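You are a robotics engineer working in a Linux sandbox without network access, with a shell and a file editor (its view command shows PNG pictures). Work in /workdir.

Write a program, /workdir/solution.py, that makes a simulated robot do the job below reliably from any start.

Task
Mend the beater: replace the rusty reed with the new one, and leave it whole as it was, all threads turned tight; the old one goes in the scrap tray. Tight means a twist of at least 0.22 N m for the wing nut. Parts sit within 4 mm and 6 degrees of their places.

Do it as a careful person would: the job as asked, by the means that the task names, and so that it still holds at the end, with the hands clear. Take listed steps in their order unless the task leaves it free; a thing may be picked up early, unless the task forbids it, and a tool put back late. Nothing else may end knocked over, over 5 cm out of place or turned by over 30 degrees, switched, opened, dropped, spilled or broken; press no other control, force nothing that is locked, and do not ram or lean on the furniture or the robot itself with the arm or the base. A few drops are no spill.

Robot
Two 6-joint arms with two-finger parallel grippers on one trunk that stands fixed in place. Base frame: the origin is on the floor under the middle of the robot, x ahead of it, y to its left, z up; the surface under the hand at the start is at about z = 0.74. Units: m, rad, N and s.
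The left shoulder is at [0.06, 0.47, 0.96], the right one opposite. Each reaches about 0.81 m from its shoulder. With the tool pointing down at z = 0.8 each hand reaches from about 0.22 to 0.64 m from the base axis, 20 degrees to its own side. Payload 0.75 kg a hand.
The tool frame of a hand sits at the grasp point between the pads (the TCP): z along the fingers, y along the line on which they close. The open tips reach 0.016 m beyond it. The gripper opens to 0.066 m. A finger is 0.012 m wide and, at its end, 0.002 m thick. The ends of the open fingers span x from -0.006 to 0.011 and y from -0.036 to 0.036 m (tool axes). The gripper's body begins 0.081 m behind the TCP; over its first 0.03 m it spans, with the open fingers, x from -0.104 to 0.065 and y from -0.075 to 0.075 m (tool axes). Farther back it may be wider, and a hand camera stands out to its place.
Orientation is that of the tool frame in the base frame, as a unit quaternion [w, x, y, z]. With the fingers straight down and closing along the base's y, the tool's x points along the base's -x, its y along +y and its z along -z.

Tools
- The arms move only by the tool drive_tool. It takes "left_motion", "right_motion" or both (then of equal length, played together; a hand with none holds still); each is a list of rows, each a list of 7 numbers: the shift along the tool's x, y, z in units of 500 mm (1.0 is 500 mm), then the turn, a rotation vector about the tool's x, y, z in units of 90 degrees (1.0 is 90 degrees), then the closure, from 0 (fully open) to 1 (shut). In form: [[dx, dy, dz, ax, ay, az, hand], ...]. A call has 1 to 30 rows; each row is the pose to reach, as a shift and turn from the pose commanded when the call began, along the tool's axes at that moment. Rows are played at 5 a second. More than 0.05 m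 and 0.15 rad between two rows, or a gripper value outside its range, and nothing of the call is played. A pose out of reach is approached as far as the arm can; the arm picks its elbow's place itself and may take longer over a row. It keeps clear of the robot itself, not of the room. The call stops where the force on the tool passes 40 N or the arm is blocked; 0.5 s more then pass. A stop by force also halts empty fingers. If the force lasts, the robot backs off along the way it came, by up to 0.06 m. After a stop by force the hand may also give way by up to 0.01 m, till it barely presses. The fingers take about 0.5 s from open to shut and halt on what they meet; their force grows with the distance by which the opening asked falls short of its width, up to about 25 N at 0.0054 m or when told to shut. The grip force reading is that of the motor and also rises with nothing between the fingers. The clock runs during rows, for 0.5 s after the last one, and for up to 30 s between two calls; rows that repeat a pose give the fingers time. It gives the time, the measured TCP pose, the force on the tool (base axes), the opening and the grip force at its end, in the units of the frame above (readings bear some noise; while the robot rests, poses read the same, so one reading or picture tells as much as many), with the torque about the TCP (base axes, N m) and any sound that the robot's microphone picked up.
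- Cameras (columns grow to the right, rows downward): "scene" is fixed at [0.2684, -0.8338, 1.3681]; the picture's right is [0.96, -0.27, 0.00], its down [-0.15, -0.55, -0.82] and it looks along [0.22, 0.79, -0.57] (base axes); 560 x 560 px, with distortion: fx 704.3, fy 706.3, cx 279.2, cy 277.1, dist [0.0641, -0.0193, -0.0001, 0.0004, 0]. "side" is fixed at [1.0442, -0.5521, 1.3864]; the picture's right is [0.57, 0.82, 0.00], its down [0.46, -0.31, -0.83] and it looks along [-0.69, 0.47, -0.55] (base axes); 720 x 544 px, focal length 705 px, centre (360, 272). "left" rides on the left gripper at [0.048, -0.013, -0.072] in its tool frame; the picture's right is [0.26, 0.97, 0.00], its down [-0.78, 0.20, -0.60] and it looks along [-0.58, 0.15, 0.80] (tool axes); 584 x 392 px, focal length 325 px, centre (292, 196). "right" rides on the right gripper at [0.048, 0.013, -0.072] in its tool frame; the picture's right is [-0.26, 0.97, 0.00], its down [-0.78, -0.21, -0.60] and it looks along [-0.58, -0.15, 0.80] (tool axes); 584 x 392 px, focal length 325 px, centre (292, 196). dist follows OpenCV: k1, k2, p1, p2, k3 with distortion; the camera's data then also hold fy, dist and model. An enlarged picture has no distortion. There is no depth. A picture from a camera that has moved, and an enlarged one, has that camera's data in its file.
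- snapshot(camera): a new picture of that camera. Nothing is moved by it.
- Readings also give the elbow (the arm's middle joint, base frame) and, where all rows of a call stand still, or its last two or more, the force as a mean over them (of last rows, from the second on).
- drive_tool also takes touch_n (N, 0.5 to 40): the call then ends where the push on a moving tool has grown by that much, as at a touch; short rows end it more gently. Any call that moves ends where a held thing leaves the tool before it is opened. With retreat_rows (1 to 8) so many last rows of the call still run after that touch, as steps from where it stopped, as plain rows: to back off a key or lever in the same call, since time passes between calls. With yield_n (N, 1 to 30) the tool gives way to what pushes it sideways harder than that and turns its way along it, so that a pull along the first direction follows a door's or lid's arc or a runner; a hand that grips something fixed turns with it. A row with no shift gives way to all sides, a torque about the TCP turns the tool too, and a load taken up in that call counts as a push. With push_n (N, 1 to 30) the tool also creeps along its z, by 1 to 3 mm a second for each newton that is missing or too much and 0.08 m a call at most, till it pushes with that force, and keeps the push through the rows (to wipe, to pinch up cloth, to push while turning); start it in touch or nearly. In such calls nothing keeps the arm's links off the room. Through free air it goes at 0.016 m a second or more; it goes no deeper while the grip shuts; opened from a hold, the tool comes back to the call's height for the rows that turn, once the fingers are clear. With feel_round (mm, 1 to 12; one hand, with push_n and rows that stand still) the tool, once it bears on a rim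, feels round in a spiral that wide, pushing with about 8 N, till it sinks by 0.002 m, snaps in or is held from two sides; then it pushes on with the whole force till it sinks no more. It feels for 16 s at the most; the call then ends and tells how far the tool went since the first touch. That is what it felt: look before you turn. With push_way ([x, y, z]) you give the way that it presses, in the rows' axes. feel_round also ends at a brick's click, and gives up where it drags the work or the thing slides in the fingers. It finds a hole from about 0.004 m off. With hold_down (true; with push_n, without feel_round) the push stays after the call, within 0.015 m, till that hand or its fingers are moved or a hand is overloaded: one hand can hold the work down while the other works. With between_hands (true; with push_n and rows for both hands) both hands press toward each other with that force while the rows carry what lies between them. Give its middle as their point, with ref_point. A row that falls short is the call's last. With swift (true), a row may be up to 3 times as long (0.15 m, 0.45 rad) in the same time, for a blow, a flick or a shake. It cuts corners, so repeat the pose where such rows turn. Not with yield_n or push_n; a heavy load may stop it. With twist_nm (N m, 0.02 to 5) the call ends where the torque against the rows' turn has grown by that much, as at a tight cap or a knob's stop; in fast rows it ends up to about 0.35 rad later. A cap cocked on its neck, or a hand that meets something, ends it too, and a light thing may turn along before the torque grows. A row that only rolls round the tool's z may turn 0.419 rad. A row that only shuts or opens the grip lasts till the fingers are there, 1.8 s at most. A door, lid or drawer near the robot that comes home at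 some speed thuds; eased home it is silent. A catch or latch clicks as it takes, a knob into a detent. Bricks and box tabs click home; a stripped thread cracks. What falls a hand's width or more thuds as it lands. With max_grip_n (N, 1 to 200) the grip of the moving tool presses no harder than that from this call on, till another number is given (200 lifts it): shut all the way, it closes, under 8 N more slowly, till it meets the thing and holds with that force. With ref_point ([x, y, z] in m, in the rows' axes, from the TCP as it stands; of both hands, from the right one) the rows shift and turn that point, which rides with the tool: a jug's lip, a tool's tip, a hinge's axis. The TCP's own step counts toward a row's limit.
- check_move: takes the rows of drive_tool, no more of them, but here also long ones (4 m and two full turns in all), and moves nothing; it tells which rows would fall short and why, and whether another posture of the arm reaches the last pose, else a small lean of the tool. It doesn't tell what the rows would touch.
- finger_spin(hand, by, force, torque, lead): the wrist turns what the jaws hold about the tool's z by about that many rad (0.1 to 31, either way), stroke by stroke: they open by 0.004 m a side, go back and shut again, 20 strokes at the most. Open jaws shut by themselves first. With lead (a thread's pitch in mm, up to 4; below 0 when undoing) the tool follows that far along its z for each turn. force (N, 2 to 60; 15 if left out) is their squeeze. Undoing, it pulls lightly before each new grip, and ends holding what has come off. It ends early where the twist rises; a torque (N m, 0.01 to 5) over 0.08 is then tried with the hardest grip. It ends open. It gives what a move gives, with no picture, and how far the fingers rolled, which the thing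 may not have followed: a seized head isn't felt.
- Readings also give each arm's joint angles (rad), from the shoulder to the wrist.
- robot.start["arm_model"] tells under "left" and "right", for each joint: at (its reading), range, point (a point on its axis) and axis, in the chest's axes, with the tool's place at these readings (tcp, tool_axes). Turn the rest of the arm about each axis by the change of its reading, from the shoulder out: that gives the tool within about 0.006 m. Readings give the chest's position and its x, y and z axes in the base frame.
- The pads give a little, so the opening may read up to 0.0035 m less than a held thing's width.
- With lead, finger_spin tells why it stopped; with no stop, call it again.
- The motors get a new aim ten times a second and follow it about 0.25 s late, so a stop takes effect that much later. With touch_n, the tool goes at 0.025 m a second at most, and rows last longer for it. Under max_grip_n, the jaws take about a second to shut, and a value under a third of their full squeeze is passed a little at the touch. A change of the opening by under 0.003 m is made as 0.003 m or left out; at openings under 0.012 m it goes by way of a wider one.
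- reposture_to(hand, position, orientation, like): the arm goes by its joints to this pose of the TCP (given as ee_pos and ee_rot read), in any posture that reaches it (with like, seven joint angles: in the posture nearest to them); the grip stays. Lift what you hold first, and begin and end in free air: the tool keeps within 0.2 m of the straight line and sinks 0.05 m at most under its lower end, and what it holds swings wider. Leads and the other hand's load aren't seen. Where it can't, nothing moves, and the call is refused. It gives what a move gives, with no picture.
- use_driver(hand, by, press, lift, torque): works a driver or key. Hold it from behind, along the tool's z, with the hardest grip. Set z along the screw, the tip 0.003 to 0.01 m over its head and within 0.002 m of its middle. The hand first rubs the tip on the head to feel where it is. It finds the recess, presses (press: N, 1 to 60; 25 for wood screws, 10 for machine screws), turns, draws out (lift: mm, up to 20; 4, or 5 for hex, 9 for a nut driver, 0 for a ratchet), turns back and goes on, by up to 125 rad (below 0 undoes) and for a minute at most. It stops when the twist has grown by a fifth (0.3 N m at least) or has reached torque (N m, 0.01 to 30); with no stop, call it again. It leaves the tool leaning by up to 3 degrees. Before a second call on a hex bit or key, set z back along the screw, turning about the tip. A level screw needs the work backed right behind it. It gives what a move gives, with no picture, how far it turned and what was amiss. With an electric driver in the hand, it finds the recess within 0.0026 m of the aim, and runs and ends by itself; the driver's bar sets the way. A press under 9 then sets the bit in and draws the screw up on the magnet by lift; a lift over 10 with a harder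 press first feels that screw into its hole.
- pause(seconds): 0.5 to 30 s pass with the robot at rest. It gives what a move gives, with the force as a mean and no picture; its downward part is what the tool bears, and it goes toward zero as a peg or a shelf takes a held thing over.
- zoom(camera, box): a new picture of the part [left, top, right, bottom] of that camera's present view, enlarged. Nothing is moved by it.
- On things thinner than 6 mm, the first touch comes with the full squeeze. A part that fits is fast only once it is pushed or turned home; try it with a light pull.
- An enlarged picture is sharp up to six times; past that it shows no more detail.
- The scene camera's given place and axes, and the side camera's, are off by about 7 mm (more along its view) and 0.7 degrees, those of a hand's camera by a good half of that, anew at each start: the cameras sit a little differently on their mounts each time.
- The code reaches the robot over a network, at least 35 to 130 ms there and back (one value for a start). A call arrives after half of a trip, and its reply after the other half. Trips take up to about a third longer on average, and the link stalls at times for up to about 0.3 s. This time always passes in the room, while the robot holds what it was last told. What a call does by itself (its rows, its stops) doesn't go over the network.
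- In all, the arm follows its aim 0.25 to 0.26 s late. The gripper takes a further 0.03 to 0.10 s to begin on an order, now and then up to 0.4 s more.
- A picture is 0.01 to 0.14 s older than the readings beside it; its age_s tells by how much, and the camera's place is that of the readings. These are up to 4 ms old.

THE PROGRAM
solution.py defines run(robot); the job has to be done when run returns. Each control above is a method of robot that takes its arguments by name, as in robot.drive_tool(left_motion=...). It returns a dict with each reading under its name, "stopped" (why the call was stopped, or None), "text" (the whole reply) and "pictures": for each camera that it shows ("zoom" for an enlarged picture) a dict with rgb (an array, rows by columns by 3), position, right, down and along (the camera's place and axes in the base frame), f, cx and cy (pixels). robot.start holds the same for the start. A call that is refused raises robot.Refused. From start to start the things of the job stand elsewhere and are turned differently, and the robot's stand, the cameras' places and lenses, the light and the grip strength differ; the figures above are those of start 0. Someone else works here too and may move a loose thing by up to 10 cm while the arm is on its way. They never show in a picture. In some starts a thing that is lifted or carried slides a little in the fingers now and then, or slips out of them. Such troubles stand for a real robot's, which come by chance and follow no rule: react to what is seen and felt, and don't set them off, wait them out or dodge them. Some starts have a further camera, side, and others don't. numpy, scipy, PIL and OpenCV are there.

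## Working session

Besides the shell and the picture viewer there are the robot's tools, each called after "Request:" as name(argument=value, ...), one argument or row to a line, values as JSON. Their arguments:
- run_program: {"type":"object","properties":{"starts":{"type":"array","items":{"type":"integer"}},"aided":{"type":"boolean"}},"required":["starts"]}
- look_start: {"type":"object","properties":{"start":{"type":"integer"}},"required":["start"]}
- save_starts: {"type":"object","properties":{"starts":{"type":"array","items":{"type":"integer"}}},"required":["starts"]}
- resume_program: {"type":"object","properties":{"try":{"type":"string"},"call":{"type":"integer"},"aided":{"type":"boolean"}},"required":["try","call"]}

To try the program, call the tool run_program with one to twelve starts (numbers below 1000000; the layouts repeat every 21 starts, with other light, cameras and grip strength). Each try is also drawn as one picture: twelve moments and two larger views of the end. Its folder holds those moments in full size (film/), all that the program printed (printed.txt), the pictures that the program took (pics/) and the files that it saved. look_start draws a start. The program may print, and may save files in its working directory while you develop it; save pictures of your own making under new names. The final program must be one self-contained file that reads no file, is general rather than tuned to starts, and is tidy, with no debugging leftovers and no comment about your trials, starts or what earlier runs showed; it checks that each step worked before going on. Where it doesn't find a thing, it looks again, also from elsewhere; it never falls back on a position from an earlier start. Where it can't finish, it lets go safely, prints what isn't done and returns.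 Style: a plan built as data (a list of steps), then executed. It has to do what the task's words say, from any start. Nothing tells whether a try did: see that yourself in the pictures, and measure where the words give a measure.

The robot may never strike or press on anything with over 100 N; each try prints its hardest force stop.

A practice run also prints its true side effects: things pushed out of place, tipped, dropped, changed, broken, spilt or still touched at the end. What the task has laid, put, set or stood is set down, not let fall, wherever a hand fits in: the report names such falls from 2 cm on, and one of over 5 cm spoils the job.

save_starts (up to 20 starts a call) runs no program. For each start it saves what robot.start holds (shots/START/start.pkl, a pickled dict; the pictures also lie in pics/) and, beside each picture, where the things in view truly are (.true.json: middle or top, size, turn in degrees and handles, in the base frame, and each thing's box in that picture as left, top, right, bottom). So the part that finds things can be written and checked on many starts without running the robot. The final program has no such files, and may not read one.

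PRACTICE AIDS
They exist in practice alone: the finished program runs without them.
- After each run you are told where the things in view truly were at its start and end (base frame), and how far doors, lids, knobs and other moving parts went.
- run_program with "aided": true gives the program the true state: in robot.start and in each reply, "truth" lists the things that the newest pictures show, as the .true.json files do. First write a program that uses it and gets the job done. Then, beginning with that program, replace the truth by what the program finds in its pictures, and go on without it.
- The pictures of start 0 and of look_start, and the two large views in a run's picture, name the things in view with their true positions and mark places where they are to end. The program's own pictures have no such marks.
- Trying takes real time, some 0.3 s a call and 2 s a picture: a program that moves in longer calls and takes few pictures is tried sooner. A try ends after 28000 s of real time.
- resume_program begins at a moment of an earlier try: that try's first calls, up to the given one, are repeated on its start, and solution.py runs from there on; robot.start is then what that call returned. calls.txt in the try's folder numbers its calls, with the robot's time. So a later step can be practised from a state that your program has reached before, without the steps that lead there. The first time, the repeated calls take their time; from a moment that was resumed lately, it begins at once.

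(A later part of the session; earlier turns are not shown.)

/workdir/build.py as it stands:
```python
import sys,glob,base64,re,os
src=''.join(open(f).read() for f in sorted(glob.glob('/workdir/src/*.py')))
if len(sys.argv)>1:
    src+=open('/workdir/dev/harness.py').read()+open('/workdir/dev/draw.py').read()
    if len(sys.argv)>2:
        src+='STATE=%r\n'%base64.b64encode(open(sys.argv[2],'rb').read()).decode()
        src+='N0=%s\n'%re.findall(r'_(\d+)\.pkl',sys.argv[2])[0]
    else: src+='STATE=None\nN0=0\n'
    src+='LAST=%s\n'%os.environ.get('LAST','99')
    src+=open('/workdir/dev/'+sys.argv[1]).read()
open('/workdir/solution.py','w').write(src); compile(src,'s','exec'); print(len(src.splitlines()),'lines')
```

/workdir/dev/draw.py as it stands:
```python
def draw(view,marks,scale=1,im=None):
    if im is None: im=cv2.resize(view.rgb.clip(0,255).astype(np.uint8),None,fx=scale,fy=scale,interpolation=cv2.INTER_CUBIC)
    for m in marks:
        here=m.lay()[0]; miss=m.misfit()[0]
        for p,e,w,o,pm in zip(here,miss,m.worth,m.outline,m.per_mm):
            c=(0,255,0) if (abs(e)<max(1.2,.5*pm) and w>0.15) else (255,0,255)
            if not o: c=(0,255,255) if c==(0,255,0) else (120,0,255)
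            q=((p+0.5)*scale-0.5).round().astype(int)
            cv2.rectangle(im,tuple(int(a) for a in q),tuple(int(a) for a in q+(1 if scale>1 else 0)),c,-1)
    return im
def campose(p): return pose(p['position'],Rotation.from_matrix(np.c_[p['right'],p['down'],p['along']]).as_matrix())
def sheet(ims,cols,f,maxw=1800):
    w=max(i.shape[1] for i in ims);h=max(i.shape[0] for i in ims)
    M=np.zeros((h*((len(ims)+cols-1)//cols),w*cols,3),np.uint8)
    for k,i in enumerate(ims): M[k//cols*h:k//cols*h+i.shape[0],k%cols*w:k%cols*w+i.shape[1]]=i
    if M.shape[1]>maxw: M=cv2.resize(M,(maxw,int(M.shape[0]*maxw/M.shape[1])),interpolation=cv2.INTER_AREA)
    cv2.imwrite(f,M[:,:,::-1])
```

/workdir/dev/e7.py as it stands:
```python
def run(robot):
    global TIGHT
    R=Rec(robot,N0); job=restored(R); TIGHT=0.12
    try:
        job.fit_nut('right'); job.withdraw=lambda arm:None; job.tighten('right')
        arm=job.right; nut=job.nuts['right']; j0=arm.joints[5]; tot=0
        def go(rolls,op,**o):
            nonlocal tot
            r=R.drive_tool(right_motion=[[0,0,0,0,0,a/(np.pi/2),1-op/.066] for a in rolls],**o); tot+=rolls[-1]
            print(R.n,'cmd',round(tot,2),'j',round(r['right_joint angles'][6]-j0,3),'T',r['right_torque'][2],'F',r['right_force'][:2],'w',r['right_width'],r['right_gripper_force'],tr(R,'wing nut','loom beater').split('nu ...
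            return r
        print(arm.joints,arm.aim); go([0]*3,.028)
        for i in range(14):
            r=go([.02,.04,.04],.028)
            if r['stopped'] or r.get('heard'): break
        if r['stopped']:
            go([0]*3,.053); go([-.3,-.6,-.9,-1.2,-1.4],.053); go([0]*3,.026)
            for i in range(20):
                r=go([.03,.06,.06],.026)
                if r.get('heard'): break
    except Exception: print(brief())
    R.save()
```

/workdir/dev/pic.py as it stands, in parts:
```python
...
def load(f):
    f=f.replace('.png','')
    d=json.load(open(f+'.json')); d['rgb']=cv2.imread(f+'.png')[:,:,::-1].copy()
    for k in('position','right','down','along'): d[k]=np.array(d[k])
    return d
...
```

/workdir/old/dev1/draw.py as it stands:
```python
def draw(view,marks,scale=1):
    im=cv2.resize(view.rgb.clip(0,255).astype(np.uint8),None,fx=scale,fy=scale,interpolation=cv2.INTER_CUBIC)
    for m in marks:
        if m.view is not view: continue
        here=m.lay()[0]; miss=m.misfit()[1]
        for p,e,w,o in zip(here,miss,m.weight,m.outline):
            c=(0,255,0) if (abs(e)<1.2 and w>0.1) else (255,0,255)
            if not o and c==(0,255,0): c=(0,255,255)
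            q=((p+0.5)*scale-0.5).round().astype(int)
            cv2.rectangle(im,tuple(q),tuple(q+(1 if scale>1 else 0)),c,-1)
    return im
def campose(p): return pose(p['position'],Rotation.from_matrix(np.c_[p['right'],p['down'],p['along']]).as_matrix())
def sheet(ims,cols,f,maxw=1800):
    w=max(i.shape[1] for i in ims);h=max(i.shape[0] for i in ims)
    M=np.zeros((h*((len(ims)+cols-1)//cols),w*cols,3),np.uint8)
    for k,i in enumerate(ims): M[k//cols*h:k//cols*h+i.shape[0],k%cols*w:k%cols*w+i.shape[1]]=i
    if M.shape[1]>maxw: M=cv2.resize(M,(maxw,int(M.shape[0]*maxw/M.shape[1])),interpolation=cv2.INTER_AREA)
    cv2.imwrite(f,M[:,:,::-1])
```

```bash
cd /workdir; cat src/g_moves.py src/h_plans.py
```

```text
# ---------------------------------------------------------------- getting about

HOIST, HOISTS = 0.045, sorted(itertools.product(range(6), repeat=2), key=sum)


def hand(place=(0, 0, 0), heading=0.0, lean=0.0):
    """A tool pose with the fingers down, then swung toward where the camera looks."""
    return flat(*place, heading) @ turned(-Y * lean) @ DOWN


class Mover(Bench):
    """Takes the arms about without touching anything, and finds places to look from."""

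    def __init__(self, robot):
        super().__init__(robot)
        self.keep_out = []

    def other(self, arm):
        return self.right if arm is self.left else self.left

    def surroundings(self, *skipped):
        """All solids but those of these things and of what rides on them."""
        things = [thing for thing in self.belief.things if not any(thing.rides_on(skip) for skip in skipped)]
        return [solid for thing in things for solid in thing.solids()] + [(FURNITURE, self.table.pose)] + self.keep_out

    def route(self, arm, target):
        """Joint readings that lead to a pose with room to spare, the lowest such way; or None."""
        bases = [thing for thing in self.belief.things if thing.parent is self.table and thing.found] + [self.other(arm)]
        obstacles = [[solid for thing in self.belief.things if thing.rides_on(base) for solid in thing.solids()]
                     for base in bases] + [[(FURNITURE, self.table.pose)]] + [[solid] for solid in self.keep_out]
        obstacles, end = [Solids(solids) for solids in obstacles], arm.solve(target)

        def rooms(q):
            body = Solids(arm.body(q))
            return np.array([body.room(obstacle) for obstacle in obstacles])

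        ends = [(links(q)[-1, :2, 3], rooms(q)) for q in (arm.joints, end)]
        if ends[1][1].min() < -0.002 or ease_of(end) < -0.05:
            return None

        @functools.cache
        def clear(a, b):
            count = int(max(norm(links(a)[-1, :3, 3] - links(b)[-1, :3, 3]) / 0.02, np.abs(np.subtract(b, a)).max() / 0.12))
            for q in np.linspace(a, b, count + 2)[1:]:
                need = np.minimum(*(room + 0.2 * norm(links(q)[-1, :2, 3] - place) for place, room in ends))
                if np.any(rooms(q) < np.minimum(need, 0.028) - 0.003):
                    return False
            return True

        for detour in ([], [self.rest_pose(arm)]):
            for up, down in HOISTS:
                stops = ([arm.hoisted(arm.pose, HOIST * (i + 1)) for i in range(up)] + detour
                         + [arm.hoisted(target, HOIST * (down - i)) for i in range(down)])
                route = [np.clip(arm.solve(stop), *JOINT_RANGE.T) for stop in stops] + [end]
                if all(clear(tuple(a), tuple(b)) for a, b in zip([arm.joints] + route, route)):
                    return route
        return None

    def travel(self, arm, target):
        route = self.route(arm, target)
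        if route is None and self.rest(self.other(arm)):
            route = self.route(arm, target)
        if route is None:
            raise Trouble(f"the {arm.name} arm finds no free way")
        self.check(arm, arm.swing(route, 0.12 if arm.load else 0.22))

    def check(self, arm, stopped):
        if stopped:
            raise Trouble(f"the {arm.name} arm was stopped: {stopped}")

    @staticmethod
    def rest_pose(arm):
        return hand((0.3, 0.38 * arm.sign, 1.1), -50 * DEG * arm.sign, 8 * DEG)

    def rest(self, arm):
        """Take an empty hand out of the way; gives whether it moved."""
        away = norm(gap(arm.pose, self.rest_pose(arm))[:3]) > 0.05 and not arm.load
        route = away and self.route(arm, self.rest_pose(arm))
        if route:
            self.check(arm, arm.swing(route, 0.25))
        return bool(route)

    def vantage(self, arm, points, heading, slope, distance, also=()):
        """A free tool pose from which the arm's camera sees the points well.

        It looks, as nearly as may be, along that heading, by that slope off the vertical and from that far."""
        around, lens, mount = Solids(self.surroundings(arm) + list(also)), self.lenses[arm.camera], arm.camera.value
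        screens, middle = self.other(arm).solids(), (points.min(axis=0) + points.max(axis=0)) / 2
        changes = itertools.product((0, 15, -15, 30, -30, 50, -50, 75, -75, 110, -110, 180), (0, -12, 12, -25, 25),
                                    (1, 1.2, 0.85, 1.45, 1.8), (0.4, 0.2, 0))
        costs = {change: abs(change[0]) / 60 + abs(change[1]) / 25 + abs(np.log(change[2])) * 2.5 for change in changes}
        best, best_cost = None, np.inf
        for (swerve, tip, scale, above), cost in sorted(costs.items(), key=lambda item: item[1]):
            if cost >= best_cost:
                break
            way = mount[:3, :3] @ unit(Z - above * Y)
            axes = hand((0, 0, 0), heading + swerve * DEG, slope + tip * DEG - np.arccos(way[2]))[:3, :3]
            eye = middle - axes @ way * distance * scale
            tool = pose(eye - axes @ mount[:3, 3], axes)
            if arm.ease(tool) > 0.03:
                shown = lens.inside(lens.pixels(points, tool @ mount), 15)
                shown &= ~blocked(eye, points, screens + arm.finger_solids(tool, arm.width), 0.002)
                cost += 4 * (1 - shown.mean())
                if cost < best_cost and Solids(arm.body(arm.solve(tool))).room(around) > 0.025:
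                    best, best_cost = tool, cost
        return best

    def go_to_look(self, arm, points, heading, slope, distance, also=()):
        """Take an arm's camera to such a place; gives whether there was one."""
        tool = self.vantage(arm, points, heading, slope, distance, also)
        route = tool is not None and self.route(arm, tool)
        if route:
            self.check(arm, arm.swing(route))
        return bool(route)

    def find(self, thing, near, reach=0.15):
        """Search for a thing round a pose: with the scene camera, then with each hand's from several sides."""
        region = near[:3, 3] + min(reach, 0.15) * np.array([X, -X, Y, -Y])
        for side in (None, 0, -70, 70):
            for arm in sorted(self.arms, key=lambda arm: norm(arm.shoulder - near[:3, 3])):
                if side is None:
                    view = self.view(self.scene, region + Z * 0.05 if reach < 0.2 else None)
                elif not arm.load and self.go_to_look(arm, region, (side - 30 * arm.sign) * DEG, 30 * DEG, 0.36):
                    view = self.view(arm.camera)
                else:
                    continue
                if self.search(view, thing, near, reach):
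                    return
                if side is None and not self.rest(arm) and not self.rest(self.other(arm)):
                    break
        raise Trouble(f"the {thing.name} is not to be found")


# ---------------------------------------------------------------- choosing grasps and places

def pinches(top, depth, offsets=(0,)):
    """Ways to hold a long thing across its thickness: the tool's pose on it, and what speaks against that.

    The fingers reach so many mm below its top, or as far as the hand's body lets them."""
    found = []
    for offset, lean, heading in itertools.product(offsets, range(-24, 37, 6), (90, -90)):
        tool = hand((0, offset * MM, 0), heading * DEG, lean * DEG) @ pose(-FINGER_TIP)
        clearance = min(at(tool, part.corners)[:, 2].min() for part in PALM) / MM
        reach = min(depth - 5 * abs(np.sin(lean * DEG)), clearance - 9)
        cost = 0.3 * (lean / 45) ** 2 + 0.3 * (offset / 60) ** 2 + 0.1 * (lean < 0) + 0.015 * (depth - reach)
        found.append((raised(tool, (top - reach) * MM), cost))
    return found


class Handling:
    """How a kind of thing is held, how far it is lifted out of its seat and how much room it takes on the mat."""

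    def __init__(self, grasps, width, spare, lift, space=()):
        self.grasps, self.width, self.opening, self.lift, self.space = grasps, width, width + spare, lift, space


REED_DEPTH = 36
FOR_FRAME = Handling(pinches(135, 21), 0.034, 0.024, 0.012)
FOR_CAP = Handling(pinches(24, 20.5), 0.034, 0.022, 0.05, [box(25, 154, (3, 60)), box(52, 30, (3, 80)), box(78, 30, (80, 200))])
FOR_REED = Handling(pinches(90, REED_DEPTH, (0, -20, 20, -40, 40, -60, 60)), 0.012, 0.028, 0.04)
FOR_NUT = Handling([(hand(Z * 0.0185, heading), 0) for heading in (0, np.pi)], 0.04, 0.013, 0.03, [box(14, 26, (3, 25))])
TRAY_FLOOR, TRAY_SIDE, REED_HEIGHT, LAST_LEAN = 0.004, 0.0595, 0.09, 76 * DEG


class Planner(Mover):
    """Works out which arm holds what, how, and where things are put."""

    def handling(self, thing):
        return (FOR_FRAME if thing is self.frame else FOR_CAP if thing is self.cap
                else FOR_NUT if thing.shape is NUT else FOR_REED)

    def seat(self, thing):
        """Where a part is put on the frame; a nut, at the start of its thread."""
        if thing.shape is NUT:
            return pose((0, STUD_SPAN if thing is self.nuts["left"] else -STUD_SPAN, THREAD_TOP))
        return CAP_SEAT if thing is self.cap else REED_SEAT

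    def choose(self, thing, stations, gone=(), near=()):
        """The cost, arm and grasp that best serve to hold a thing at all these poses; None if there is none.

        What is gone will be out of the way by then; the fingers may come close to what is near."""
        handling, options = self.handling(thing), []
        held = thing.parent in self.arms
        least_ease, least_room = (-0.02, 0.0) if held else (0.06, 0.007)
        for arm in [thing.parent] if held else self.arms:
            for grasp, cost in [(inv(thing.value), 0)] if held else handling.grasps:
                eases = (arm.ease(place @ grasp) for place in stations)
                eases = list(itertools.takewhile(lambda ease: ease > least_ease, eases))
                if len(eases) == len(stations):
                    options.append((cost + max(0.35 - min(eases), 0), arm, grasp))
        if not options:
            return None
        wide, close = (Solids(self.surroundings(*self.arms, thing, *gone, *more)) for more in ((), near))
        for cost, arm, grasp in sorted(options, key=lambda option: option[0])[:30]:
            if all(Solids(arm.solids(arm.solve(place @ grasp))).room(wide) > least_room
                   and Solids(arm.finger_solids(place @ grasp, handling.opening)).room(close) > least_room - 0.005
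                   for place in stations):
                return cost, arm, grasp
        return None

    def ways_out(self, thing, place):
        """A thing's poses from its place out into the free; a reed leaves the frame over the posts, to the front."""
        if self.handling(thing) is FOR_REED and norm(gap(self.frame.pose @ REED_SEAT, place)[:3]) < 0.02:
            return [place, raised(place, 0.091), pose(-0.045 * self.frame.pose[:3, 0]) @ raised(place, 0.105)]
        return [place, raised(place, self.handling(thing).lift)]

    def spot(self, thing, gone=(), reserved=()):
        """The cost, arm and grasp for laying a thing aside, and the free place on the mat for it; or None."""
        here, space = thing.pose, self.handling(thing).space
        yaws = np.arange(0, 360, 45) * DEG if thing.shape is NUT else yaw_of(here) + np.arange(-60, 61, 15) * DEG
        places = [flat(x, here[1, 3] + y, self.table.pose[2, 3], yaw) for x in np.arange(0.2, 0.62, 0.015)
                  for y in np.arange(-0.3, 0.31, 0.02) for yaw in yaws]
        margins = self.mat.margins(thing.shape, places)
        around = Solids(self.surroundings(*self.arms, thing, *gone) + list(reserved))
        ranked = sorted((norm(gap(here, place) * (1, 1, 0, 0, 0, 0.1 * (thing is self.cap))) + 4 * max(0.035 - margin, 0), i)
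                        for i, (place, margin) in enumerate(zip(places, margins)) if margin > 0.012)
        free = (places[i] for _, i in ranked if Solids([(space, places[i])]).room(around) > 0.002)
        start = [] if thing.parent in self.arms else self.ways_out(thing, here)
        found = []
        for place in itertools.islice(free, 60 if start else 2000):
            choice = self.choose(thing, start + [place, raised(place, 0.03)], gone)
            found += [choice + (place,)] if choice else []
            if len(found) >= (8 if start else 40) or (choice and choice[0] < 0.1):
                break
        return min(found, key=lambda option: option[0], default=None)

    def tipping(self, place, side, lean):
        """The shifts of the open hand by which a reed that leans in the tray is let down on the lower finger's tip."""
        def edge(angle):
            return REED_HEIGHT * (side * np.sin(angle) * self.tray.pose[:3, 0] + np.cos(angle) * Z)
        reed = self.old_reed
        depth = REED_HEIGHT - at(inv(reed.value), FINGER_TIP)[2] if reed.parent in self.arms else REED_DEPTH * MM
        out = max(depth - 0.015, 0) * place[:3, 2]
        first = lean + np.arcsin((FULL_OPENING - FOR_REED.width) / 2 / REED_HEIGHT)
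        return [pose(out + edge(angle) - edge(first)) @ place for angle in np.linspace(first, LAST_LEAN, 4)]

    def scrap_place(self, gone=()):
        """The cost, arm and grasp for the rusty reed, where it is leant in the tray and how it is let down; or None."""
        reed, found = self.old_reed, []
        start = [] if reed.parent in self.arms else self.ways_out(reed, reed.pose)
        for side, lean, flip in itertools.product((1, -1), np.array((20, 8)) * DEG, (0, np.pi)):
            foot = (-side * (TRAY_SIDE - 0.012), 0, TRAY_FLOOR + 0.004 * np.sin(lean))
            place = self.tray.pose @ pose(foot, turn(Y * side * lean) @ turn(Z * flip))
            path = self.tipping(place, side, lean)
            choice = self.choose(reed, start + [raised(place, 0.04), place, path[-1]], gone, [self.tray])
            found += [(choice[0] + 0.1 * (lean < 0.2),) + choice[1:] + (place, path)] if choice else []
        return min(found, key=lambda option: option[0], default=None)

    def seat_for(self, part, gone=()):
        """The cost, arm and grasp for putting a part on the frame, and its seat, either way round; or None."""
        start = [] if part.parent in self.arms else self.ways_out(part, part.pose)
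        seats = [self.seat(part) @ turned(Z * flip) for flip in (0, np.pi)]
        choices = [(self.choose(part, start + self.ways_out(part, self.frame.pose @ seat), gone), seat) for seat in seats]
        return min((choice + (seat,) for choice, seat in choices if choice), key=lambda option: option[0], default=None)

    def neighbours(self):
        """What stands round the beater."""
        return Solids([solid for solid in self.surroundings(*self.arms, self.frame) if solid[0] is not FURNITURE])

    def slide_choice(self, place):
        """The cost, arm and grasp for sliding the beater to a place, and a pose to pass on the way; or None."""
        here, around = self.frame.pose, self.neighbours()

        def room(a, b):
            return min(Solids([(FRAME, nudged(a, gap(a, b) * share))]).room(around) for share in (0.25, 0.5, 0.75, 1))

        passes = [pose(Y * aside) @ nudged(here, gap(here, place) * share)
                  for aside in (0, 0.01, -0.01, 0.022, -0.022, 0.035, -0.035) for share in (0.5, 0.25, 0.75)]
        rooms = [min(room(here, via), room(place, via), 0.02) for via in passes]
        choice = max(rooms) > min(0.008, 0.7 * room(here, here), 0.7 * room(place, place)) and self.choose(
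            self.frame, [here, raised(here, 0.02), place])
        return choice + (passes[np.argmax(rooms)],) if choice else None

    def effort(self):
        """What speaks against doing the job with the beater where it is."""
        nuts, total = list(self.nuts.values()), 0.0
        for plan in ([lambda nut=nut: self.choose(nut, self.ways_out(nut, nut.pose)) for nut in nuts]
                     + [lambda: self.seat_for(self.new_reed, nuts + [self.cap, self.old_reed]),
                        lambda: self.scrap_place(nuts + [self.cap]), lambda: self.spot(self.cap, nuts)]):
            choice = plan()
            if choice is None:
                return np.inf
            total += choice[0]
        return total

    def work_place(self):
        """Where on the mat the arms can best work on the beater; None if that is where it stands."""
        here, kept = self.frame.pose, self.frame.value
        places = [flat(x, here[1, 3] + y, here[2, 3], yaw * DEG) for x in np.arange(0.35, 0.5, 0.01)
                  for y in np.arange(-0.12, 0.121, 0.015) for yaw in (0, 10, -10, 20, -20)]

        def drawback(place):
            points = at(place, (STUD_SPAN * Y, -STUD_SPAN * Y, 0 * Y))[:, :2]
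            far = np.array([np.linalg.norm(points - arm.shoulder[:2], axis=1) for arm in self.arms])
            return (5 * np.maximum(far[:, :2].min(axis=0) - 0.53, 0).sum() + 3 * np.maximum(far[:, 2] - 0.58, 0).sum()
                    + norm(gap(here, place) * (0.5, 0.5, 0, 0, 0, 0.3)))

        around = self.neighbours()
        places = [place for place, margin in zip(places, self.mat.margins(FRAME[:1], places)) if margin > 0]
        free = (place for place in sorted(places, key=drawback) if Solids([(FRAME, place)]).room(around) > 0.015)
        found = [(self.effort(), None)]
        for place in itertools.islice(free, 40):
            if len(found) > 4 or found[0][0] < 0.3:
                break
            choice = self.slide_choice(place)
            self.frame.value = inv(self.table.pose) @ place
            effort = self.effort() + choice[0] + 0.2 if choice else np.inf
            self.frame.value = kept
            found += [(effort, place)] * bool(effort < np.inf)
        effort, place = min(found, key=lambda option: option[0])
        if effort == np.inf:
            raise Trouble("there is no place where the arms reach all parts of the beater")
        return place
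```

```bash
cd /workdir; cat src/d_vision.py; cat dev/lg.py dev/rel.py dev/env.py dev/mock.py
```

```text
# ---------------------------------------------------------------- seeing

def likeness(colour, rgb):
    """From 0 to 1: how well pixel values go with a colour's name."""
    r, g, b = np.moveaxis(np.log(np.asarray(rgb, np.float32) + 6), -1, 0)
    green = np.minimum(g - r, g - b + 0.04)
    measure = {"wood": lambda: np.minimum((r - g) / 0.12, (r - 3.6) / 0.3),
               "blue": lambda: (b - r - 0.2) / 0.3,
               "mat": lambda: green / 0.1,
               "metal": lambda: 1.3 - green / 0.1,
               "grey": lambda: np.minimum(1.3 - green / 0.1, 2 - np.abs(r - b) / 0.2),
               "dark": lambda: (4.5 - np.maximum(np.maximum(r, g), b)) / 0.3}[colour]()
    return np.clip(measure, 0, 1)


def blocked(eye, points, solids, swell=0.0):
    """Which of the sight lines from the eye to the points pass through one of the solids."""
    hit = np.zeros(len(points), bool)
    for shape, where in solids:
        own_eye, ways = (eye - where[:3, 3]) @ where[:3, :3], (points - eye) @ where[:3, :3]
        for part in shape:
            start = part.planes[:, :3] @ own_eye + part.planes[:, 3] - swell
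            rate = ways @ part.planes[:, :3].T
            rate[np.abs(rate) < 1e-9] = 1e-9
            share = -start / rate
            enter = np.where(rate < 0, share, 0).max(axis=1).clip(0)
            leave = np.where(rate > 0, share, 1).min(axis=1).clip(None, 1)
            hit |= enter < leave
    return hit


class View:
    """A picture, free of distortion, and the camera that took it."""

    def __init__(self, picture, camera):
        self.camera = camera
        self.focal = np.array([picture["f"], picture.get("fy", picture["f"])], float)
        self.centre = np.array([picture["cx"], picture["cy"]], float)
        rgb = np.ascontiguousarray(picture["rgb"])
        if np.any(picture.get("dist", 0)):
            lens = np.array([[self.focal[0], 0, self.centre[0]], [0, self.focal[1], self.centre[1]], [0, 0, 1]])
            rgb = cv2.undistort(rgb, lens, np.asarray(picture["dist"], float))
        self.centre -= 0.5
        self.rgb = rgb.astype(np.float32)
        self.size = np.array(rgb.shape[1::-1])
        self.blurred = {}

    def pixels(self, points, eye=None):
        local = at(inv(self.camera.pose if eye is None else eye), points)
        return local[..., :2] / np.maximum(local[..., 2:], 1e-3) * self.focal + self.centre

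    def inside(self, pixels, margin=3):
        return np.all((pixels > margin) & (pixels < self.size - 1 - margin), axis=-1)

    def read(self, pixels, image=None):
        grid = pixels.reshape(len(pixels), -1, 2).astype(np.float32)
        image = self.rgb if image is None else image
        values = cv2.remap(image, grid, None, cv2.INTER_LINEAR, borderMode=cv2.BORDER_CONSTANT)
        return values.reshape(pixels.shape[:-1] + image.shape[2:])

    def tint(self, colour, blur):
        """The blurred likeness of the picture to a colour and to the mat."""
        if (colour, blur) not in self.blurred:
            both = np.dstack([likeness(colour, self.rgb), likeness("mat", self.rgb)])
            self.blurred[colour, blur] = cv2.GaussianBlur(both, (0, 0), blur * 0.6)
        return self.blurred[colour, blur]

    def hidden(self, points, margin=0.0):
        """Which of the points the robot or a thing hides from the camera."""
        eye = self.camera.pose[:3, 3]
        things = [thing for thing in self.camera.belief.things if thing is not self.camera.parent]
        rough = [solid for thing in things if thing.name in ROBOT_PARTS for solid in thing.solids()]
        fine = [solid for thing in things if thing.name not in ROBOT_PARTS for solid in thing.solids()]
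        return blocked(eye, points, rough, margin) | blocked(eye, points, fine, -0.1 * MM)


ROBOT_PARTS = ("left", "right", "finger")


class Marks:
    """Points on those edges of a thing that a view should show."""

    def __init__(self, view, thing, spacing=5, anywhere=False):
        self.view, self.thing = view, thing
        where = thing.pose
        eye = at(inv(where), view.camera.pose[:3, 3])
        a, b, n1, n2 = np.moveaxis(np.concatenate([part.edges for part in thing.shape]), 1, 0)
        part = np.concatenate([[i] * len(p.edges) for i, p in enumerate(thing.shape)]).astype(int)
        front1, front2 = (np.sum(unit(eye - a) * n, axis=1) for n in (n1, n2))
        outline = (front1 > 0) != (front2 > 0)
        crease = (np.minimum(front1, front2) > 0.12) & (np.sum(n1 * n2, axis=1) < 0.5)
        along, out = unit(b - a), unit(n1 + n2)
        side = unit(np.cross(along, eye - a))
        side *= np.sign(np.sum(side * out, axis=1))[:, None]
        inset = np.array([p.rounding for p in thing.shape])[part, None] * (
            np.where(outline[:, None], side, out) - n1 - n2)
        length = np.linalg.norm(unit(a - eye) - unit(b - eye), axis=1) * view.focal[0] * (outline | crease)
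        counts = np.diff(np.cumsum(np.minimum(length / spacing, 100)).astype(int), prepend=0)
        edge = np.repeat(np.arange(len(a)), counts)
        share = (np.arange(len(edge)) - (np.cumsum(counts) - counts)[edge] + 0.5) / counts[edge]
        points = (a + inset)[edge] + (b - a)[edge] * share[:, None]
        probes = at(where, points + out[edge] * MM)
        if anywhere:
            keep = ~blocked(view.camera.pose[:3, 3], probes, [(thing.shape, where)], -0.1 * MM)
        else:
            keep = view.inside(view.pixels(probes), 5)
            keep[keep] = ~view.hidden(probes[keep], 0 if thing.name == "finger" else 0.7 * MM)
        self.edge, self.points, self.count = edge[keep], points[keep], int(keep.sum())
        self.along, self.side, self.outline = along[self.edge], side[self.edge], outline[self.edge]
        self.colours = np.array([p.colour for p in thing.shape])[part[self.edge]]
        self.lengthwise = np.abs(self.along[:, 1]) > 0.9
        eye, beside = view.camera.pose[:3, 3], at(where, self.points + 2.5 * MM * self.side)
        behind = [solid for other in view.camera.belief.things for solid in other.solids()
                  if other.shape[0].colour == thing.shape[0].colour]
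        self.stark = self.outline & ~blocked(eye, eye + 3 * (beside - eye), behind)

    def lay(self):
        """Their pixels, with unit steps along the edge and outward across it."""
        steps = np.stack([0 * self.along, self.along, self.side]) * 1e-4
        here, ahead, out = self.view.pixels(at(self.thing.pose, self.points + steps))
        tangent = unit(ahead - here)
        normal = tangent[:, ::-1] * (1, -1)
        return here, tangent, normal * np.sign(np.sum(normal * (out - here), axis=1))[:, None]

    def match(self, reach):
        """Look for each point's edge in the picture, up to so many pixels across it."""
        here, tangent, self.normal = self.lay()
        steps = np.arange(-reach - 4, reach + 4.1, 0.5)
        grid = (here[:, None, None] + self.normal[:, None, None] * steps[:, None, None]
                + tangent[:, None, None] * np.array([-2, -0.7, 0.7, 2])[:, None])
        profile = self.view.read(np.clip(grid, 0, self.view.size - 1)).mean(axis=2)
        smooth = cv2.GaussianBlur(profile, (5, 1), 1.0)
        slope = np.linalg.norm(smooth[:, 9:-7] - smooth[:, 7:-9], axis=2)
        inner, outer = profile[:, 3:-13], profile[:, 13:-3]
        strength = np.linalg.norm(np.log(inner + 12) - np.log(outer + 12), axis=2)
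        worth = np.minimum(slope / 8, 1) * (0.3 + np.tanh(strength / 0.4)) * (1 + slope / 200)
        for colour in set(self.colours):
            mine = self.colours == colour
            anyway = 0.7 if colour == "metal" else 0.05       # metal mirrors what is round it
            worth[mine] *= anyway + (1 - anyway) * likeness(colour, inner[mine])
            rim = mine & self.outline
            if colour in ("wood", "blue"):
                worth[rim] *= 1 - 0.5 * likeness(colour, outer[rim])
            if colour == "grey":
                worth[rim] *= 0.15 + 0.85 * likeness("mat", outer[rim])
        peak = (slope[:, 1:-1] >= slope[:, :-2]) & (slope[:, 1:-1] > slope[:, 2:])
        worth = worth[:, 1:-1] * peak
        best = np.argmax(worth * np.exp(-0.5 * (steps[9:-9] / (0.8 * reach)) ** 2), axis=1)
        row = np.arange(self.count)
        low, top, high = (slope[row, best + k] for k in range(3))
        offset = steps[9:-9][best] + 0.25 * np.clip((low - high) / np.minimum(low - 2 * top + high, -1e-6), -1, 1)
        self.target = here + self.normal * offset[:, None]
        self.worth = np.clip(worth[row, best] - 0.1, 0, 1)

    def misfit(self):
        """Pixels by which the points miss their edges, how that changes with the thing's pose, and their weights."""
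        camera, where = self.view.camera.pose, self.thing.pose
        points = at(where, self.points)
        local = at(inv(camera), points)
        miss = np.sum((self.view.pixels(points) - self.target) * self.normal, axis=1)
        across = self.normal * self.view.focal / local[:, 2:]
        rate = np.c_[across, -np.sum(across * local[:, :2], axis=1) / local[:, 2]] @ camera[:3, :3].T
        self.per_mm = self.view.focal[0] / local[:, 2] * MM
        shared = np.bincount(self.edge)[self.edge] * (0.2 ** 2 + (0.15 * self.per_mm) ** 2) / 2
        weight = self.worth * np.where(self.outline, 1, 0.5) / (0.5 ** 2 + shared)
        return miss, np.c_[rate, np.cross(points - where[:3, 3], rate)], weight

    def hits(self):
        """For each point of the outline, whether it lies on an edge of the picture."""
        miss = self.misfit()[0]
        return ((np.abs(miss) < np.maximum(1.2, 0.5 * self.per_mm)) & (self.worth > 0.15))[self.outline]


def say_of(marks):
    """Weights for the points of outlines: the few on a long thing's ends count for more than those on its sides."""
    lengthwise = np.concatenate([m.lengthwise[m.outline] for m in marks] + [[]]) > 0
    say = np.where(lengthwise, 1, np.clip(0.7 * lengthwise.sum() / max((~lengthwise).sum(), 1), 1, 4))
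    return say * len(say) / max(say.sum(), 1)


class Sighting:
    """The belief as it would be if these things show in the view near where a step of the errors takes them."""

    def __init__(self, view, things, step, reach):
        belief = view.camera.belief
        before = belief.state()
        self.marks, self.surprise, cov = [], 0.0, before[1]
        for reach in [r for r in (12, 8, 5) if r < reach + 2] + [4, 3, 2.5]:
            belief.restore(before, step)
            self.marks = [marks for marks in (Marks(view, thing) for thing in things) if marks.count]
            for marks in self.marks:
                marks.match(reach)
            for _ in range(3 if self.marks else 0):
                info, pull = np.zeros_like(cov), np.zeros(len(cov))
                for marks in self.marks:
                    miss, rate, weight = marks.misfit()
                    weight *= np.where(marks.stark | (reach < 5), 1, 0.05) / (1 + (miss / (0.3 * reach)) ** 2) ** 2
                    rates = marks.thing.rates_from(view.camera)
                    info += rates.T @ (rate.T * weight @ rate) @ rates
                    pull -= rates.T @ (rate.T @ (miss * weight))
                keep = np.linalg.inv(np.eye(len(cov)) + info @ before[1])
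                force = keep @ (info @ step + pull)
                step, cov = before[1] @ force, before[1] @ keep
                self.surprise = float(step @ force)
                belief.restore(before, step)
        hits = np.concatenate([marks.hits() for marks in self.marks] + [[]])
        say = say_of(self.marks)
        self.count, self.share = len(hits), hits @ say / max(len(hits), 1)
        self.score = self.count * (1.6 * self.share - 0.6) - 0.5 * self.surprise
        self.step, self.state = step, (belief.state()[0], (cov + cov.T) / 2)
        belief.restore(before)


def guesses(view, things, keep=6):
    """Steps of the errors to begin a fit from: none, and where that is too unsure, the best by the colours."""
    cov, pivot = view.camera.belief.cov, things[0].pose[:3, 3]
    found = [(np.zeros(len(cov)), 3.0)]
    marks = [m for m in (Marks(view, thing, 4, anywhere=True) for thing in things) if m.outline.any()]
    if not marks:
        return found
    rates = things[0].rates_from(view.camera)
    spread = rates @ cov @ rates.T + 1e-12 * np.eye(6)
    root, chance = np.linalg.cholesky(spread), np.random.default_rng(0)
    slide = unit(np.linalg.solve(root, np.r_[things[0].pose[:3, 1], 0, 0, 0]))
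    points = np.concatenate([at(m.thing.pose, m.points[m.outline]) for m in marks])
    normals = np.concatenate([m.lay()[2][m.outline] for m in marks])
    colours = np.concatenate([m.colours[m.outline] for m in marks])
    odds = say_of(marks) * (0.15 + view.inside(view.pixels(points), -20))
    some = chance.choice(len(points), 100, p=odds / odds.sum())
    points, normals, colours = points[some], normals[some], colours[some]

    def pixels(draws):
        steps = draws @ root.T
        axes = Rotation.from_rotvec(steps[:, 3:]).as_matrix()
        return view.pixels((points - pivot) @ axes.transpose(0, 2, 1) + pivot + steps[:, None, :3])

    def rated(draws, blur):
        here, score = pixels(draws), -0.15 * np.sum(draws ** 2, axis=1)
        for colour in set(colours):
            mine, image = colours == colour, view.tint(colour, blur)
            inner, outer = (view.read(here[:, mine] + s * blur * normals[mine], image) for s in (-1, 1))
            score += np.sum(inner[..., 0] * (1.05 - outer[..., 0] + 0.6 * outer[..., 1]) - 0.5 * inner[..., 1], axis=1)
        return here, score

    draws = chance.normal(size=(40, 6))
    unsure = np.median(np.linalg.norm(pixels(draws) - pixels(0 * draws[:1]), axis=2))
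    found = [(np.zeros(len(cov)), float(np.clip(2.5 * unsure, 3, 8)))]
    if unsure < 2.5:
        return found
    size = np.ptp(view.pixels(points), axis=0).max()
    blur = int(np.clip(min(unsure / 3, size / 6), 2, 12))
    draws = 1.25 * chance.normal(size=(int(np.clip(150 * (unsure / blur) ** 2, 600, 6000)), 6))
    here, score = rated(draws, blur)
    for _ in range(keep):
        best = np.argmax(score)
        score[np.abs(here - here[best]).mean(axis=(1, 2)) < 1.5 * blur] = -np.inf
        draw = draws[best]
        for fine in np.maximum(blur // np.array([1, 1, 2, 2, 3, 12]), 2):
            for near in (chance.normal(size=(200, 6)) * min(1.2 * fine / unsure, 0.6), np.outer(np.linspace(-4, 4, 81), slide)):
                near = draw + np.r_[near, np.zeros((1, 6))]
                draw = near[np.argmax(rated(near, fine)[1])]
        found.append((cov @ rates.T @ np.linalg.solve(spread, root @ draw), 12))
    return found


def sight(view, things):
    """The best sighting of things that belong together; a poor one is tried again, shifted along their length."""
    best = max((Sighting(view, things, step, reach) for step, reach in guesses(view, things)), key=lambda s: s.score)
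    cov, rates = view.camera.belief.cov, things[0].pose[:3, 1] @ things[0].rates_from(view.camera)[:3]
    spread = np.sqrt(rates @ cov @ rates)
    if 0.5 < best.share < 0.9 and spread > 0.8 * MM:
        shifts = np.array([-3, -2, -1, 1, 2, 3]) * min(spread, 2.5 * MM)
        others = [Sighting(view, things, best.step + cov @ rates * shift / spread ** 2, 4) for shift in shifts]
        best = max([best] + others, key=lambda s: s.score)
    return best
import pickle,sys,numpy as np
np.set_printoptions(precision=1,suppress=True,linewidth=220)
L=pickle.load(open(sys.argv[1]+'/log.pkl','rb')); a=int(sys.argv[2]); z=int(sys.argv[3]) if len(sys.argv)>3 else 9999; names=sys.argv[4:]
for n,name,k,r in L:
    if not a<=n<=z: continue
    if name in('snapshot','zoom'): print(n,name,k['camera']); continue
    s='left' if 'left_motion' in k or k.get('hand')=='left' else 'right'; rows=k.get(s+'_motion',[[0]*7])
    tr=[f"{np.array(t['centre'])*1e3}{t['yaw']:.0f}/{t['tilt']}" for t in r.get('truth',[]) if t['name'] in names]
    print(n,s[0],f"t{r['clock']:.0f}",len(rows),np.array(rows[-1])*[500,500,500,90,90,90,1],'p',np.array(r[s+'_ee_pos'])*1e3,'F',np.array(r[s+'_force']),'T',r[s+'_torque'],'w',r[s+'_width'],r[s+'_gripper_force'],*tr,'STOP' if r['stopped'] else '', r.get('sound','') or '')
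# load's true offset from the beater along a log
import pickle,sys,numpy as np
np.set_printoptions(precision=1,suppress=True,linewidth=220)
L=pickle.load(open(sys.argv[1]+'/log.pkl','rb')); a,z=int(sys.argv[2]),int(sys.argv[3]); name=sys.argv[4]; B=None; out=[]
for n,tool,k,r in L:
    for t in r.get('truth',[]):
        if t['name']=='loom beater': B=t
    if not a<=n<=z: continue
    if tool!='drive_tool': out.append('|'); continue
    s='left' if 'left_motion' in k else 'right'
    c=[t for t in r['truth'] if t['name']==name]
    if not c or B is None: out.append(f'{n}?'); continue
    t=min(c,key=lambda t:np.linalg.norm(np.array(t['centre'])-r[s+'_ee_pos'])); d=(np.array(t['centre'])-B['centre'])*1e3
    y=np.radians(B['yaw']+90); d[:2]=np.array([[np.cos(y),np.sin(y)],[-np.sin(y),np.cos(y)]])@d[:2]
    out.append(f"{n}{s[0]}{len(k[s+'_motion'])}({d[0]:.0f},{d[1]:.0f},{d[2]+73:.0f};{(t['yaw']-B['yaw']+90)%180-90:.0f}/{t['tilt']})"+('STOP' if r['stopped'] else '')+(r.get('heard') or ''))
print(' '.join(out))
import glob,sys
sys.path.insert(0,'/workdir/dev')
from pic import load
import pickle,json,time
for f in sorted(glob.glob('/workdir/src/*.py')): exec(compile(open(f).read(),f,'exec'))
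exec(open('/workdir/dev/draw.py').read())
np.set_printoptions(precision=2,suppress=True,linewidth=200)
def harness():
    exec(open('/workdir/dev/harness.py').read().split('_see, _view, _k')[0],globals())
harness()
# kinematic stand-in for the robot, for checking the planning offline
exec(open('/workdir/dev/env.py').read())
T=pickle.load(open('/workdir/dev/layouts.pkl','rb'))
class R: pass
def setup(i,cls):
    r=R(); r.start=pickle.load(open(f'/workdir/shots/{i}/start.pkl','rb')); b=cls(r)
    tr=lambda n:[t for t in T[i] if t['name']==n][0]
    for th,n,o in((b.frame,'loom beater',90),(b.block,'new reed',90),(b.tray,'scrap tray',0)):
        t=tr(n); th.place(flat(*t['centre'][:2],0,np.radians(t['yaw']+o)),doubts(1,0,0,1)); b.mark_found(th,True)
    x,y=b.frame.pose[:2,3]; c=b.mat.cells
    b.mat.bare[:]=(c[...,0]>max(x-.256+.015,.18))&(c[...,1]>y-.3+.015)&(c[...,0]<x+.11)&(c[...,1]<y+.41)
    b.keep_out=[(NEIGHBOURS,pose(b.frame.pose[:3,3]))]
    return b
def desc(c):
    if c is None: return 'NONE'
    g=c[2]; return f'{c[0]:.2f} {c[1].name[0]} lean{np.degrees(np.arcsin(-g[2,0]*-1)):.0f} off{at(g,FINGER_TIP)[1]*1e3:.0f}'
```

```bash
cd /workdir; sed -i "s/job.withdraw=lambda arm:None;/Job.withdraw=lambda s,arm:None;/" dev/e7.py; python build.py e7.py runs/014_start6/state10_456.pkl; ls runs
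```

```text
1837 lines
003_start0
004_start18
005_start18
005_start6
006_start18
007_start18
008_start1
008_start10
008_start19
008_start6
009_start1
009_start10
009_start19
009_start6
010_start1
010_start19
010_start6
011_start6
012_start6
013_start6
014_start6
015_start19
015_start6
016_start6
017_start6
018_start6
```

Request:
resume_program(
  try="014_start6",
  call=456,
  aided=true,
)

```text
start 6: the program ran to its end; ended at 1017 s after 99 calls; force stops 0; side effects: rd nut is still touched; picture: runs/019_start6/film.png
truly, at the start (base frame, m): new reed middle [0.47, -0.188, 0.795], turned -10.0 degrees; reed cap middle [0.41, 0.045, 0.863], turned -90.0 degrees; wing nut middle [0.41, 0.174, 0.885], turned -90.0 degrees; wing nut middle [0.41, -0.084, 0.885], turned -90.0 degrees; rusty reed middle [0.41, 0.045, 0.815], turned -90.0 degrees; scrap top [0.425, 0.321, 0.744], turned -101.0 degrees; loom beater middle [0.41, 0.045, 0.813], turned -90.0 degrees; reed block middle [0.47, -0.188, 0.754], turned -100.0 degrees; scrap tray middle [0.425, 0.321, 0.752], turned -101.0 degrees; beater leaflet middle [0.72, -0.021, 0.873], turned -87.0 degrees; wick pin middle [0.491, 0.491, 0.811], turned -90.0 degrees
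truly, at the end (base frame, m): new reed middle [0.408, 0.041, 0.815], turned 87.0 degrees; reed cap middle [0.407, 0.04, 0.863], turned -93.0 degrees; wing nut middle [0.349, 0.233, 0.75], turned 179.0 degrees; wing nut middle [0.401, -0.09, 0.885], turned -129.0 degrees; rusty reed middle [0.432, 0.333, 0.75], turned -11.0 degrees; scrap top [0.425, 0.321, 0.744], turned -101.0 degrees; loom beater middle [0.407, 0.039, 0.813], turned -93.0 degrees; reed block middle [0.47, -0.186, 0.754], turned -100.0 degrees; beater leaflet middle [0.72, -0.021, 0.873], turned -87.0 degrees; wick pin middle [0.491, 0.491, 0.811], turned -90.0 degrees; wick pin middle [0.491, 0.539, 0.811], turned -90.0 degrees; star knob middle [0.39, 0.48, 0.75], turned -90.0 degrees; scrap tray middle [0.425, 0.321, 0.752], turned -101.0 degrees; star knob middle [0.39, 0.55, 0.75], turned -90.0 degrees; wick bar middle [0.27, 0.585, 0.746], turned -90.0 degrees; pin block middle [0.49, 0.515, 0.762], turned -90.0 degrees
0 [-0.15, 0.01, 0.04] [7.1, 7.9, 0.5] 0.039 nut[349, 233, 750]179/0 nut[403, -89, 887]27/0 None
   stroke 526 136.5 [0.02, -0.15, 0.07] [4.6, 4.5, 0.1] 0.039 nut[349, 233, 750]179/0 nut[404, -89, 887]-153/0 None
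   stroke 528 136.0 [-0.22, -0.05, 0.05] [5.6, 6.6, 2.9] 0.039 nut[349, 233, 750]179/0 nut[404, -89, 886]28/0 None
   stroke 535 135.6 [-0.16, 0.26, 0.03] [3.3, 4.3, 0.6] 0.039 nut[349, 233, 750]179/0 nut[400, -89, 886]-152/0 None
   stroke 537 135.1 [-0.41, 0.31, 0.07] [2.6, 3.1, 0.5] 0.039 nut[349, 233, 750]179/0 nut[401, -90, 886]28/0 None
   STOP 539 drive_tool stopped in row 23 (right hand): the torque grew by the amount asked; the commanded pose is now the measured on
   stroke 539 134.73 [-0.54, 0.2, -0.13] [5.4, 4.8, 4.1] 0.039 nut[349, 233, 750]179/0 nut[402, -90, 885]-105/0 None
[ 0.86  0.57  1.28 -0.04  1.23  1.13] [ 0.86  0.55  1.27 -0.05  1.23  1.14]
541 cmd 0 j 0.0 T -0.01 F [-2.6, -2.8] w 0.039 32.7 [402, -90, 885]-104/0 beater[408, 39, 813]-93/0 None
542 cmd 0.04 j 0.0 T 0.09 F [-3.7, -3.5] w 0.039 32.9 [402, -90, 885]-104/0 beater[408, 39, 813]-93/0 None
543 cmd 0.08 j 0.039 T 0.2 F [-1.2, -1.8] w 0.039 32.9 [402, -90, 885]-107/0 beater[408, 39, 813]-93/0 None
544 cmd 0.12 j 0.076 T 0.16 F [4.1, 3.4] w 0.039 32.8 [402, -90, 885]-109/0 beater[408, 39, 813]-93/0 None
545 cmd 0.16 j 0.114 T 0.17 F [2.9, 3.4] w 0.039 32.9 [402, -90, 885]-111/0 beater[408, 39, 813]-93/0 None
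546 cmd 0.2 j 0.158 T 0.22 F [2.4, 2.7] w 0.039 33.1 [402, -90, 885]-113/0 beater[408, 39, 813]-93/0 None
547 cmd 0.24 j 0.191 T 0.29 F [-0.3, -0.5] w 0.039 32.8 [401, -90, 885]-115/0 beater[407, 39, 813]-93/0 None
548 cmd 0.28 j 0.227 T 0.28 F [-1.9, -3.3] w 0.039 32.9 [401, -90, 885]-117/0 beater[407, 39, 813]-93/0 None
549 cmd 0.32 j 0.262 T 0.32 F [-0.4, -0.8] w 0.039 32.7 [401, -90, 885]-119/0 beater[407, 39, 813]-93/0 None
550 cmd 0.36 j 0.299 T 0.39 F [-0.3, -1.2] w 0.039 33.2 [401, -90, 885]-121/0 beater[407, 39, 813]-93/0 None
551 cmd 0.4 j 0.334 T 0.44 F [3.7, 3.1] w 0.039 32.9 [401, -90, 885]-123/0 beater[407, 39, 813]-93/0 None
552 cmd 0.44 j 0.37 T 0.44 F [0.5, -0.9] w 0.039 33.2 [401, -90, 885]-125/0 beater[407, 39, 813]-93/0 None
553 cmd 0.48 j 0.409 T 0.48 F [-0.6, -0.4] w 0.039 32.7 [401, -90, 885]-127/0 beater[407, 39, 813]-93/0 None
554 cmd 0.52 j 0.446 T 0.51 F [-0.7, -2.0] w 0.039 33.0 [401, -90, 885]-128/0 beater[407, 39, 813]-93/0 None
555 cmd 0.56 j 0.486 T 0.49 F [-0.6, -0.1] w 0.039 33.6 [401, -90, 885]-129/0 beater[407, 39, 813]-93/0 None
```

```bash
cd /workdir; python - <<'E'
import pickle,glob,numpy as np,collections
for d in sorted(glob.glob('runs/*')):
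    try: L=pickle.load(open(d+'/log.pkl','rb'))
    except Exception as e: continue
    g=max([max(r.get('left_gripper_force',0),r.get('right_gripper_force',0)) for n,t,k,r in L])
    c=collections.Counter(); m=collections.Counter()
    for n,t,k,r in L: c[t]+=r.get('real',0); m[t]+=1
    cl=[r['clock'] for n,t,k,r in L if 'clock' in r]
    print(d,g,{k:(m[k],round(v)) for k,v in c.items()},round(cl[-1]-cl[0]))
E
cat runs/019_start6/printed.txt | head -30 | cut -c1-150
```

```text
   aligned 479 [-0.12  0.57 -0.86]
   down 482 [ 0.37 -0.39 -0.59]
   sits [[ 0.08 -0.13 -0.66]]
   stroke 495 140.15 [-0.02, -0.15, 0.08] [-4.6, -4.3, 1.1] 0.0372 nut[349, 233, 750]179/0 nut[403, -86, 891]-154/0 None
   stroke 502 139.76 [-0.17, 0.15, 0.03] [2.5, 3.6, 0.0] 0.0387 nut[349, 233, 750]179/0 nut[402, -86, 891]27/0 None
   stroke 504 139.27 [-0.18, -0.03, 0.04] [3.7, 5.3, 0.7] 0.039 nut[349, 233, 750]179/0 nut[404, -86, 891]-153/0 None
   stroke 506 138.77 [-0.05, 0.01, 0.03] [2.8, 1.7, -0.8] 0.039 nut[349, 233, 750]179/0 nut[405, -87, 890]27/0 None
   stroke 513 138.44 [-0.16, 0.03, 0.02] [3.8, 4.6, -0.2] 0.0387 nut[349, 233, 750]179/0 nut[402, -88, 889]-153/0 None
   stroke 515 137.94 [-0.19, 0.1, 0.1] [8.9, 9.8, 0.8] 0.039 nut[349, 233, 750]179/0 nut[403, -88, 888]28/0 None
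   stroke 517 137.44 [-0.14, 0.09, 0.03] [2.9, 2.9, -0.5] 0.039 nut[349, 233, 750]179/0 nut[403, -88, 888]-152/0 None
   stroke 524 137.0 [-0.15, 0.01, 0.04] [7.1, 7.9, 0.5] 0.039 nut[349, 233, 750]179/0 nut[403, -89, 887]27/0 None
   stroke 526 136.5 [0.02, -0.15, 0.07] [4.6, 4.5, 0.1] 0.039 nut[349, 233, 750]179/0 nut[404, -89, 887]-153/0 None
   stroke 528 136.0 [-0.22, -0.05, 0.05] [5.6, 6.6, 2.9] 0.039 nut[349, 233, 750]179/0 nut[404, -89, 886]28/0 None
   stroke 535 135.6 [-0.16, 0.26, 0.03] [3.3, 4.3, 0.6] 0.039 nut[349, 233, 750]179/0 nut[400, -89, 886]-152/0 None
   stroke 537 135.1 [-0.41, 0.31, 0.07] [2.6, 3.1, 0.5] 0.039 nut[349, 233, 750]179/0 nut[401, -90, 886]28/0 None
   STOP 539 drive_tool stopped in row 23 (right hand): the torque grew by the amount asked; the commanded pose is now the measured on
   stroke 539 134.73 [-0.54, 0.2, -0.13] [5.4, 4.8, 4.1] 0.039 nut[349, 233, 750]179/0 nut[402, -90, 885]-105/0 None
[ 0.86  0.57  1.28 -0.04  1.23  1.13] [ 0.86  0.55  1.27 -0.05  1.23  1.14]
541 cmd 0 j 0.0 T -0.01 F [-2.6, -2.8] w 0.039 32.7 [402, -90, 885]-104/0 beater[408, 39, 813]-93/0 None
542 cmd 0.04 j 0.0 T 0.09 F [-3.7, -3.5] w 0.039 32.9 [402, -90, 885]-104/0 beater[408, 39, 813]-93/0 None
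543 cmd 0.08 j 0.039 T 0.2 F [-1.2, -1.8] w 0.039 32.9 [402, -90, 885]-107/0 beater[408, 39, 813]-93/0 None
544 cmd 0.12 j 0.076 T 0.16 F [4.1, 3.4] w 0.039 32.8 [402, -90, 885]-109/0 beater[408, 39, 813]-93/0 None
545 cmd 0.16 j 0.114 T 0.17 F [2.9, 3.4] w 0.039 32.9 [402, -90, 885]-111/0 beater[408, 39, 813]-93/0 None
546 cmd 0.2 j 0.158 T 0.22 F [2.4, 2.7] w 0.039 33.1 [402, -90, 885]-113/0 beater[408, 39, 813]-93/0 None
547 cmd 0.24 j 0.191 T 0.29 F [-0.3, -0.5] w 0.039 32.8 [401, -90, 885]-115/0 beater[407, 39, 813]-93/0 None
548 cmd 0.28 j 0.227 T 0.28 F [-1.9, -3.3] w 0.039 32.9 [401, -90, 885]-117/0 beater[407, 39, 813]-93/0 None
549 cmd 0.32 j 0.262 T 0.32 F [-0.4, -0.8] w 0.039 32.7 [401, -90, 885]-119/0 beater[407, 39, 813]-93/0 None
550 cmd 0.36 j 0.299 T 0.39 F [-0.3, -1.2] w 0.039 33.2 [401, -90, 885]-121/0 beater[407, 39, 813]-93/0 None
551 cmd 0.4 j 0.334 T 0.44 F [3.7, 3.1] w 0.039 32.9 [401, -90, 885]-123/0 beater[407, 39, 813]-93/0 None
552 cmd 0.44 j 0.37 T 0.44 F [0.5, -0.9] w 0.039 33.2 [401, -90, 885]-125/0 beater[407, 39, 813]-93/0 NoneTraceback (most recent call last):
  File "<stdin>", line 5, in <module>
ValueError: too many values to unpack (expected 4)
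```

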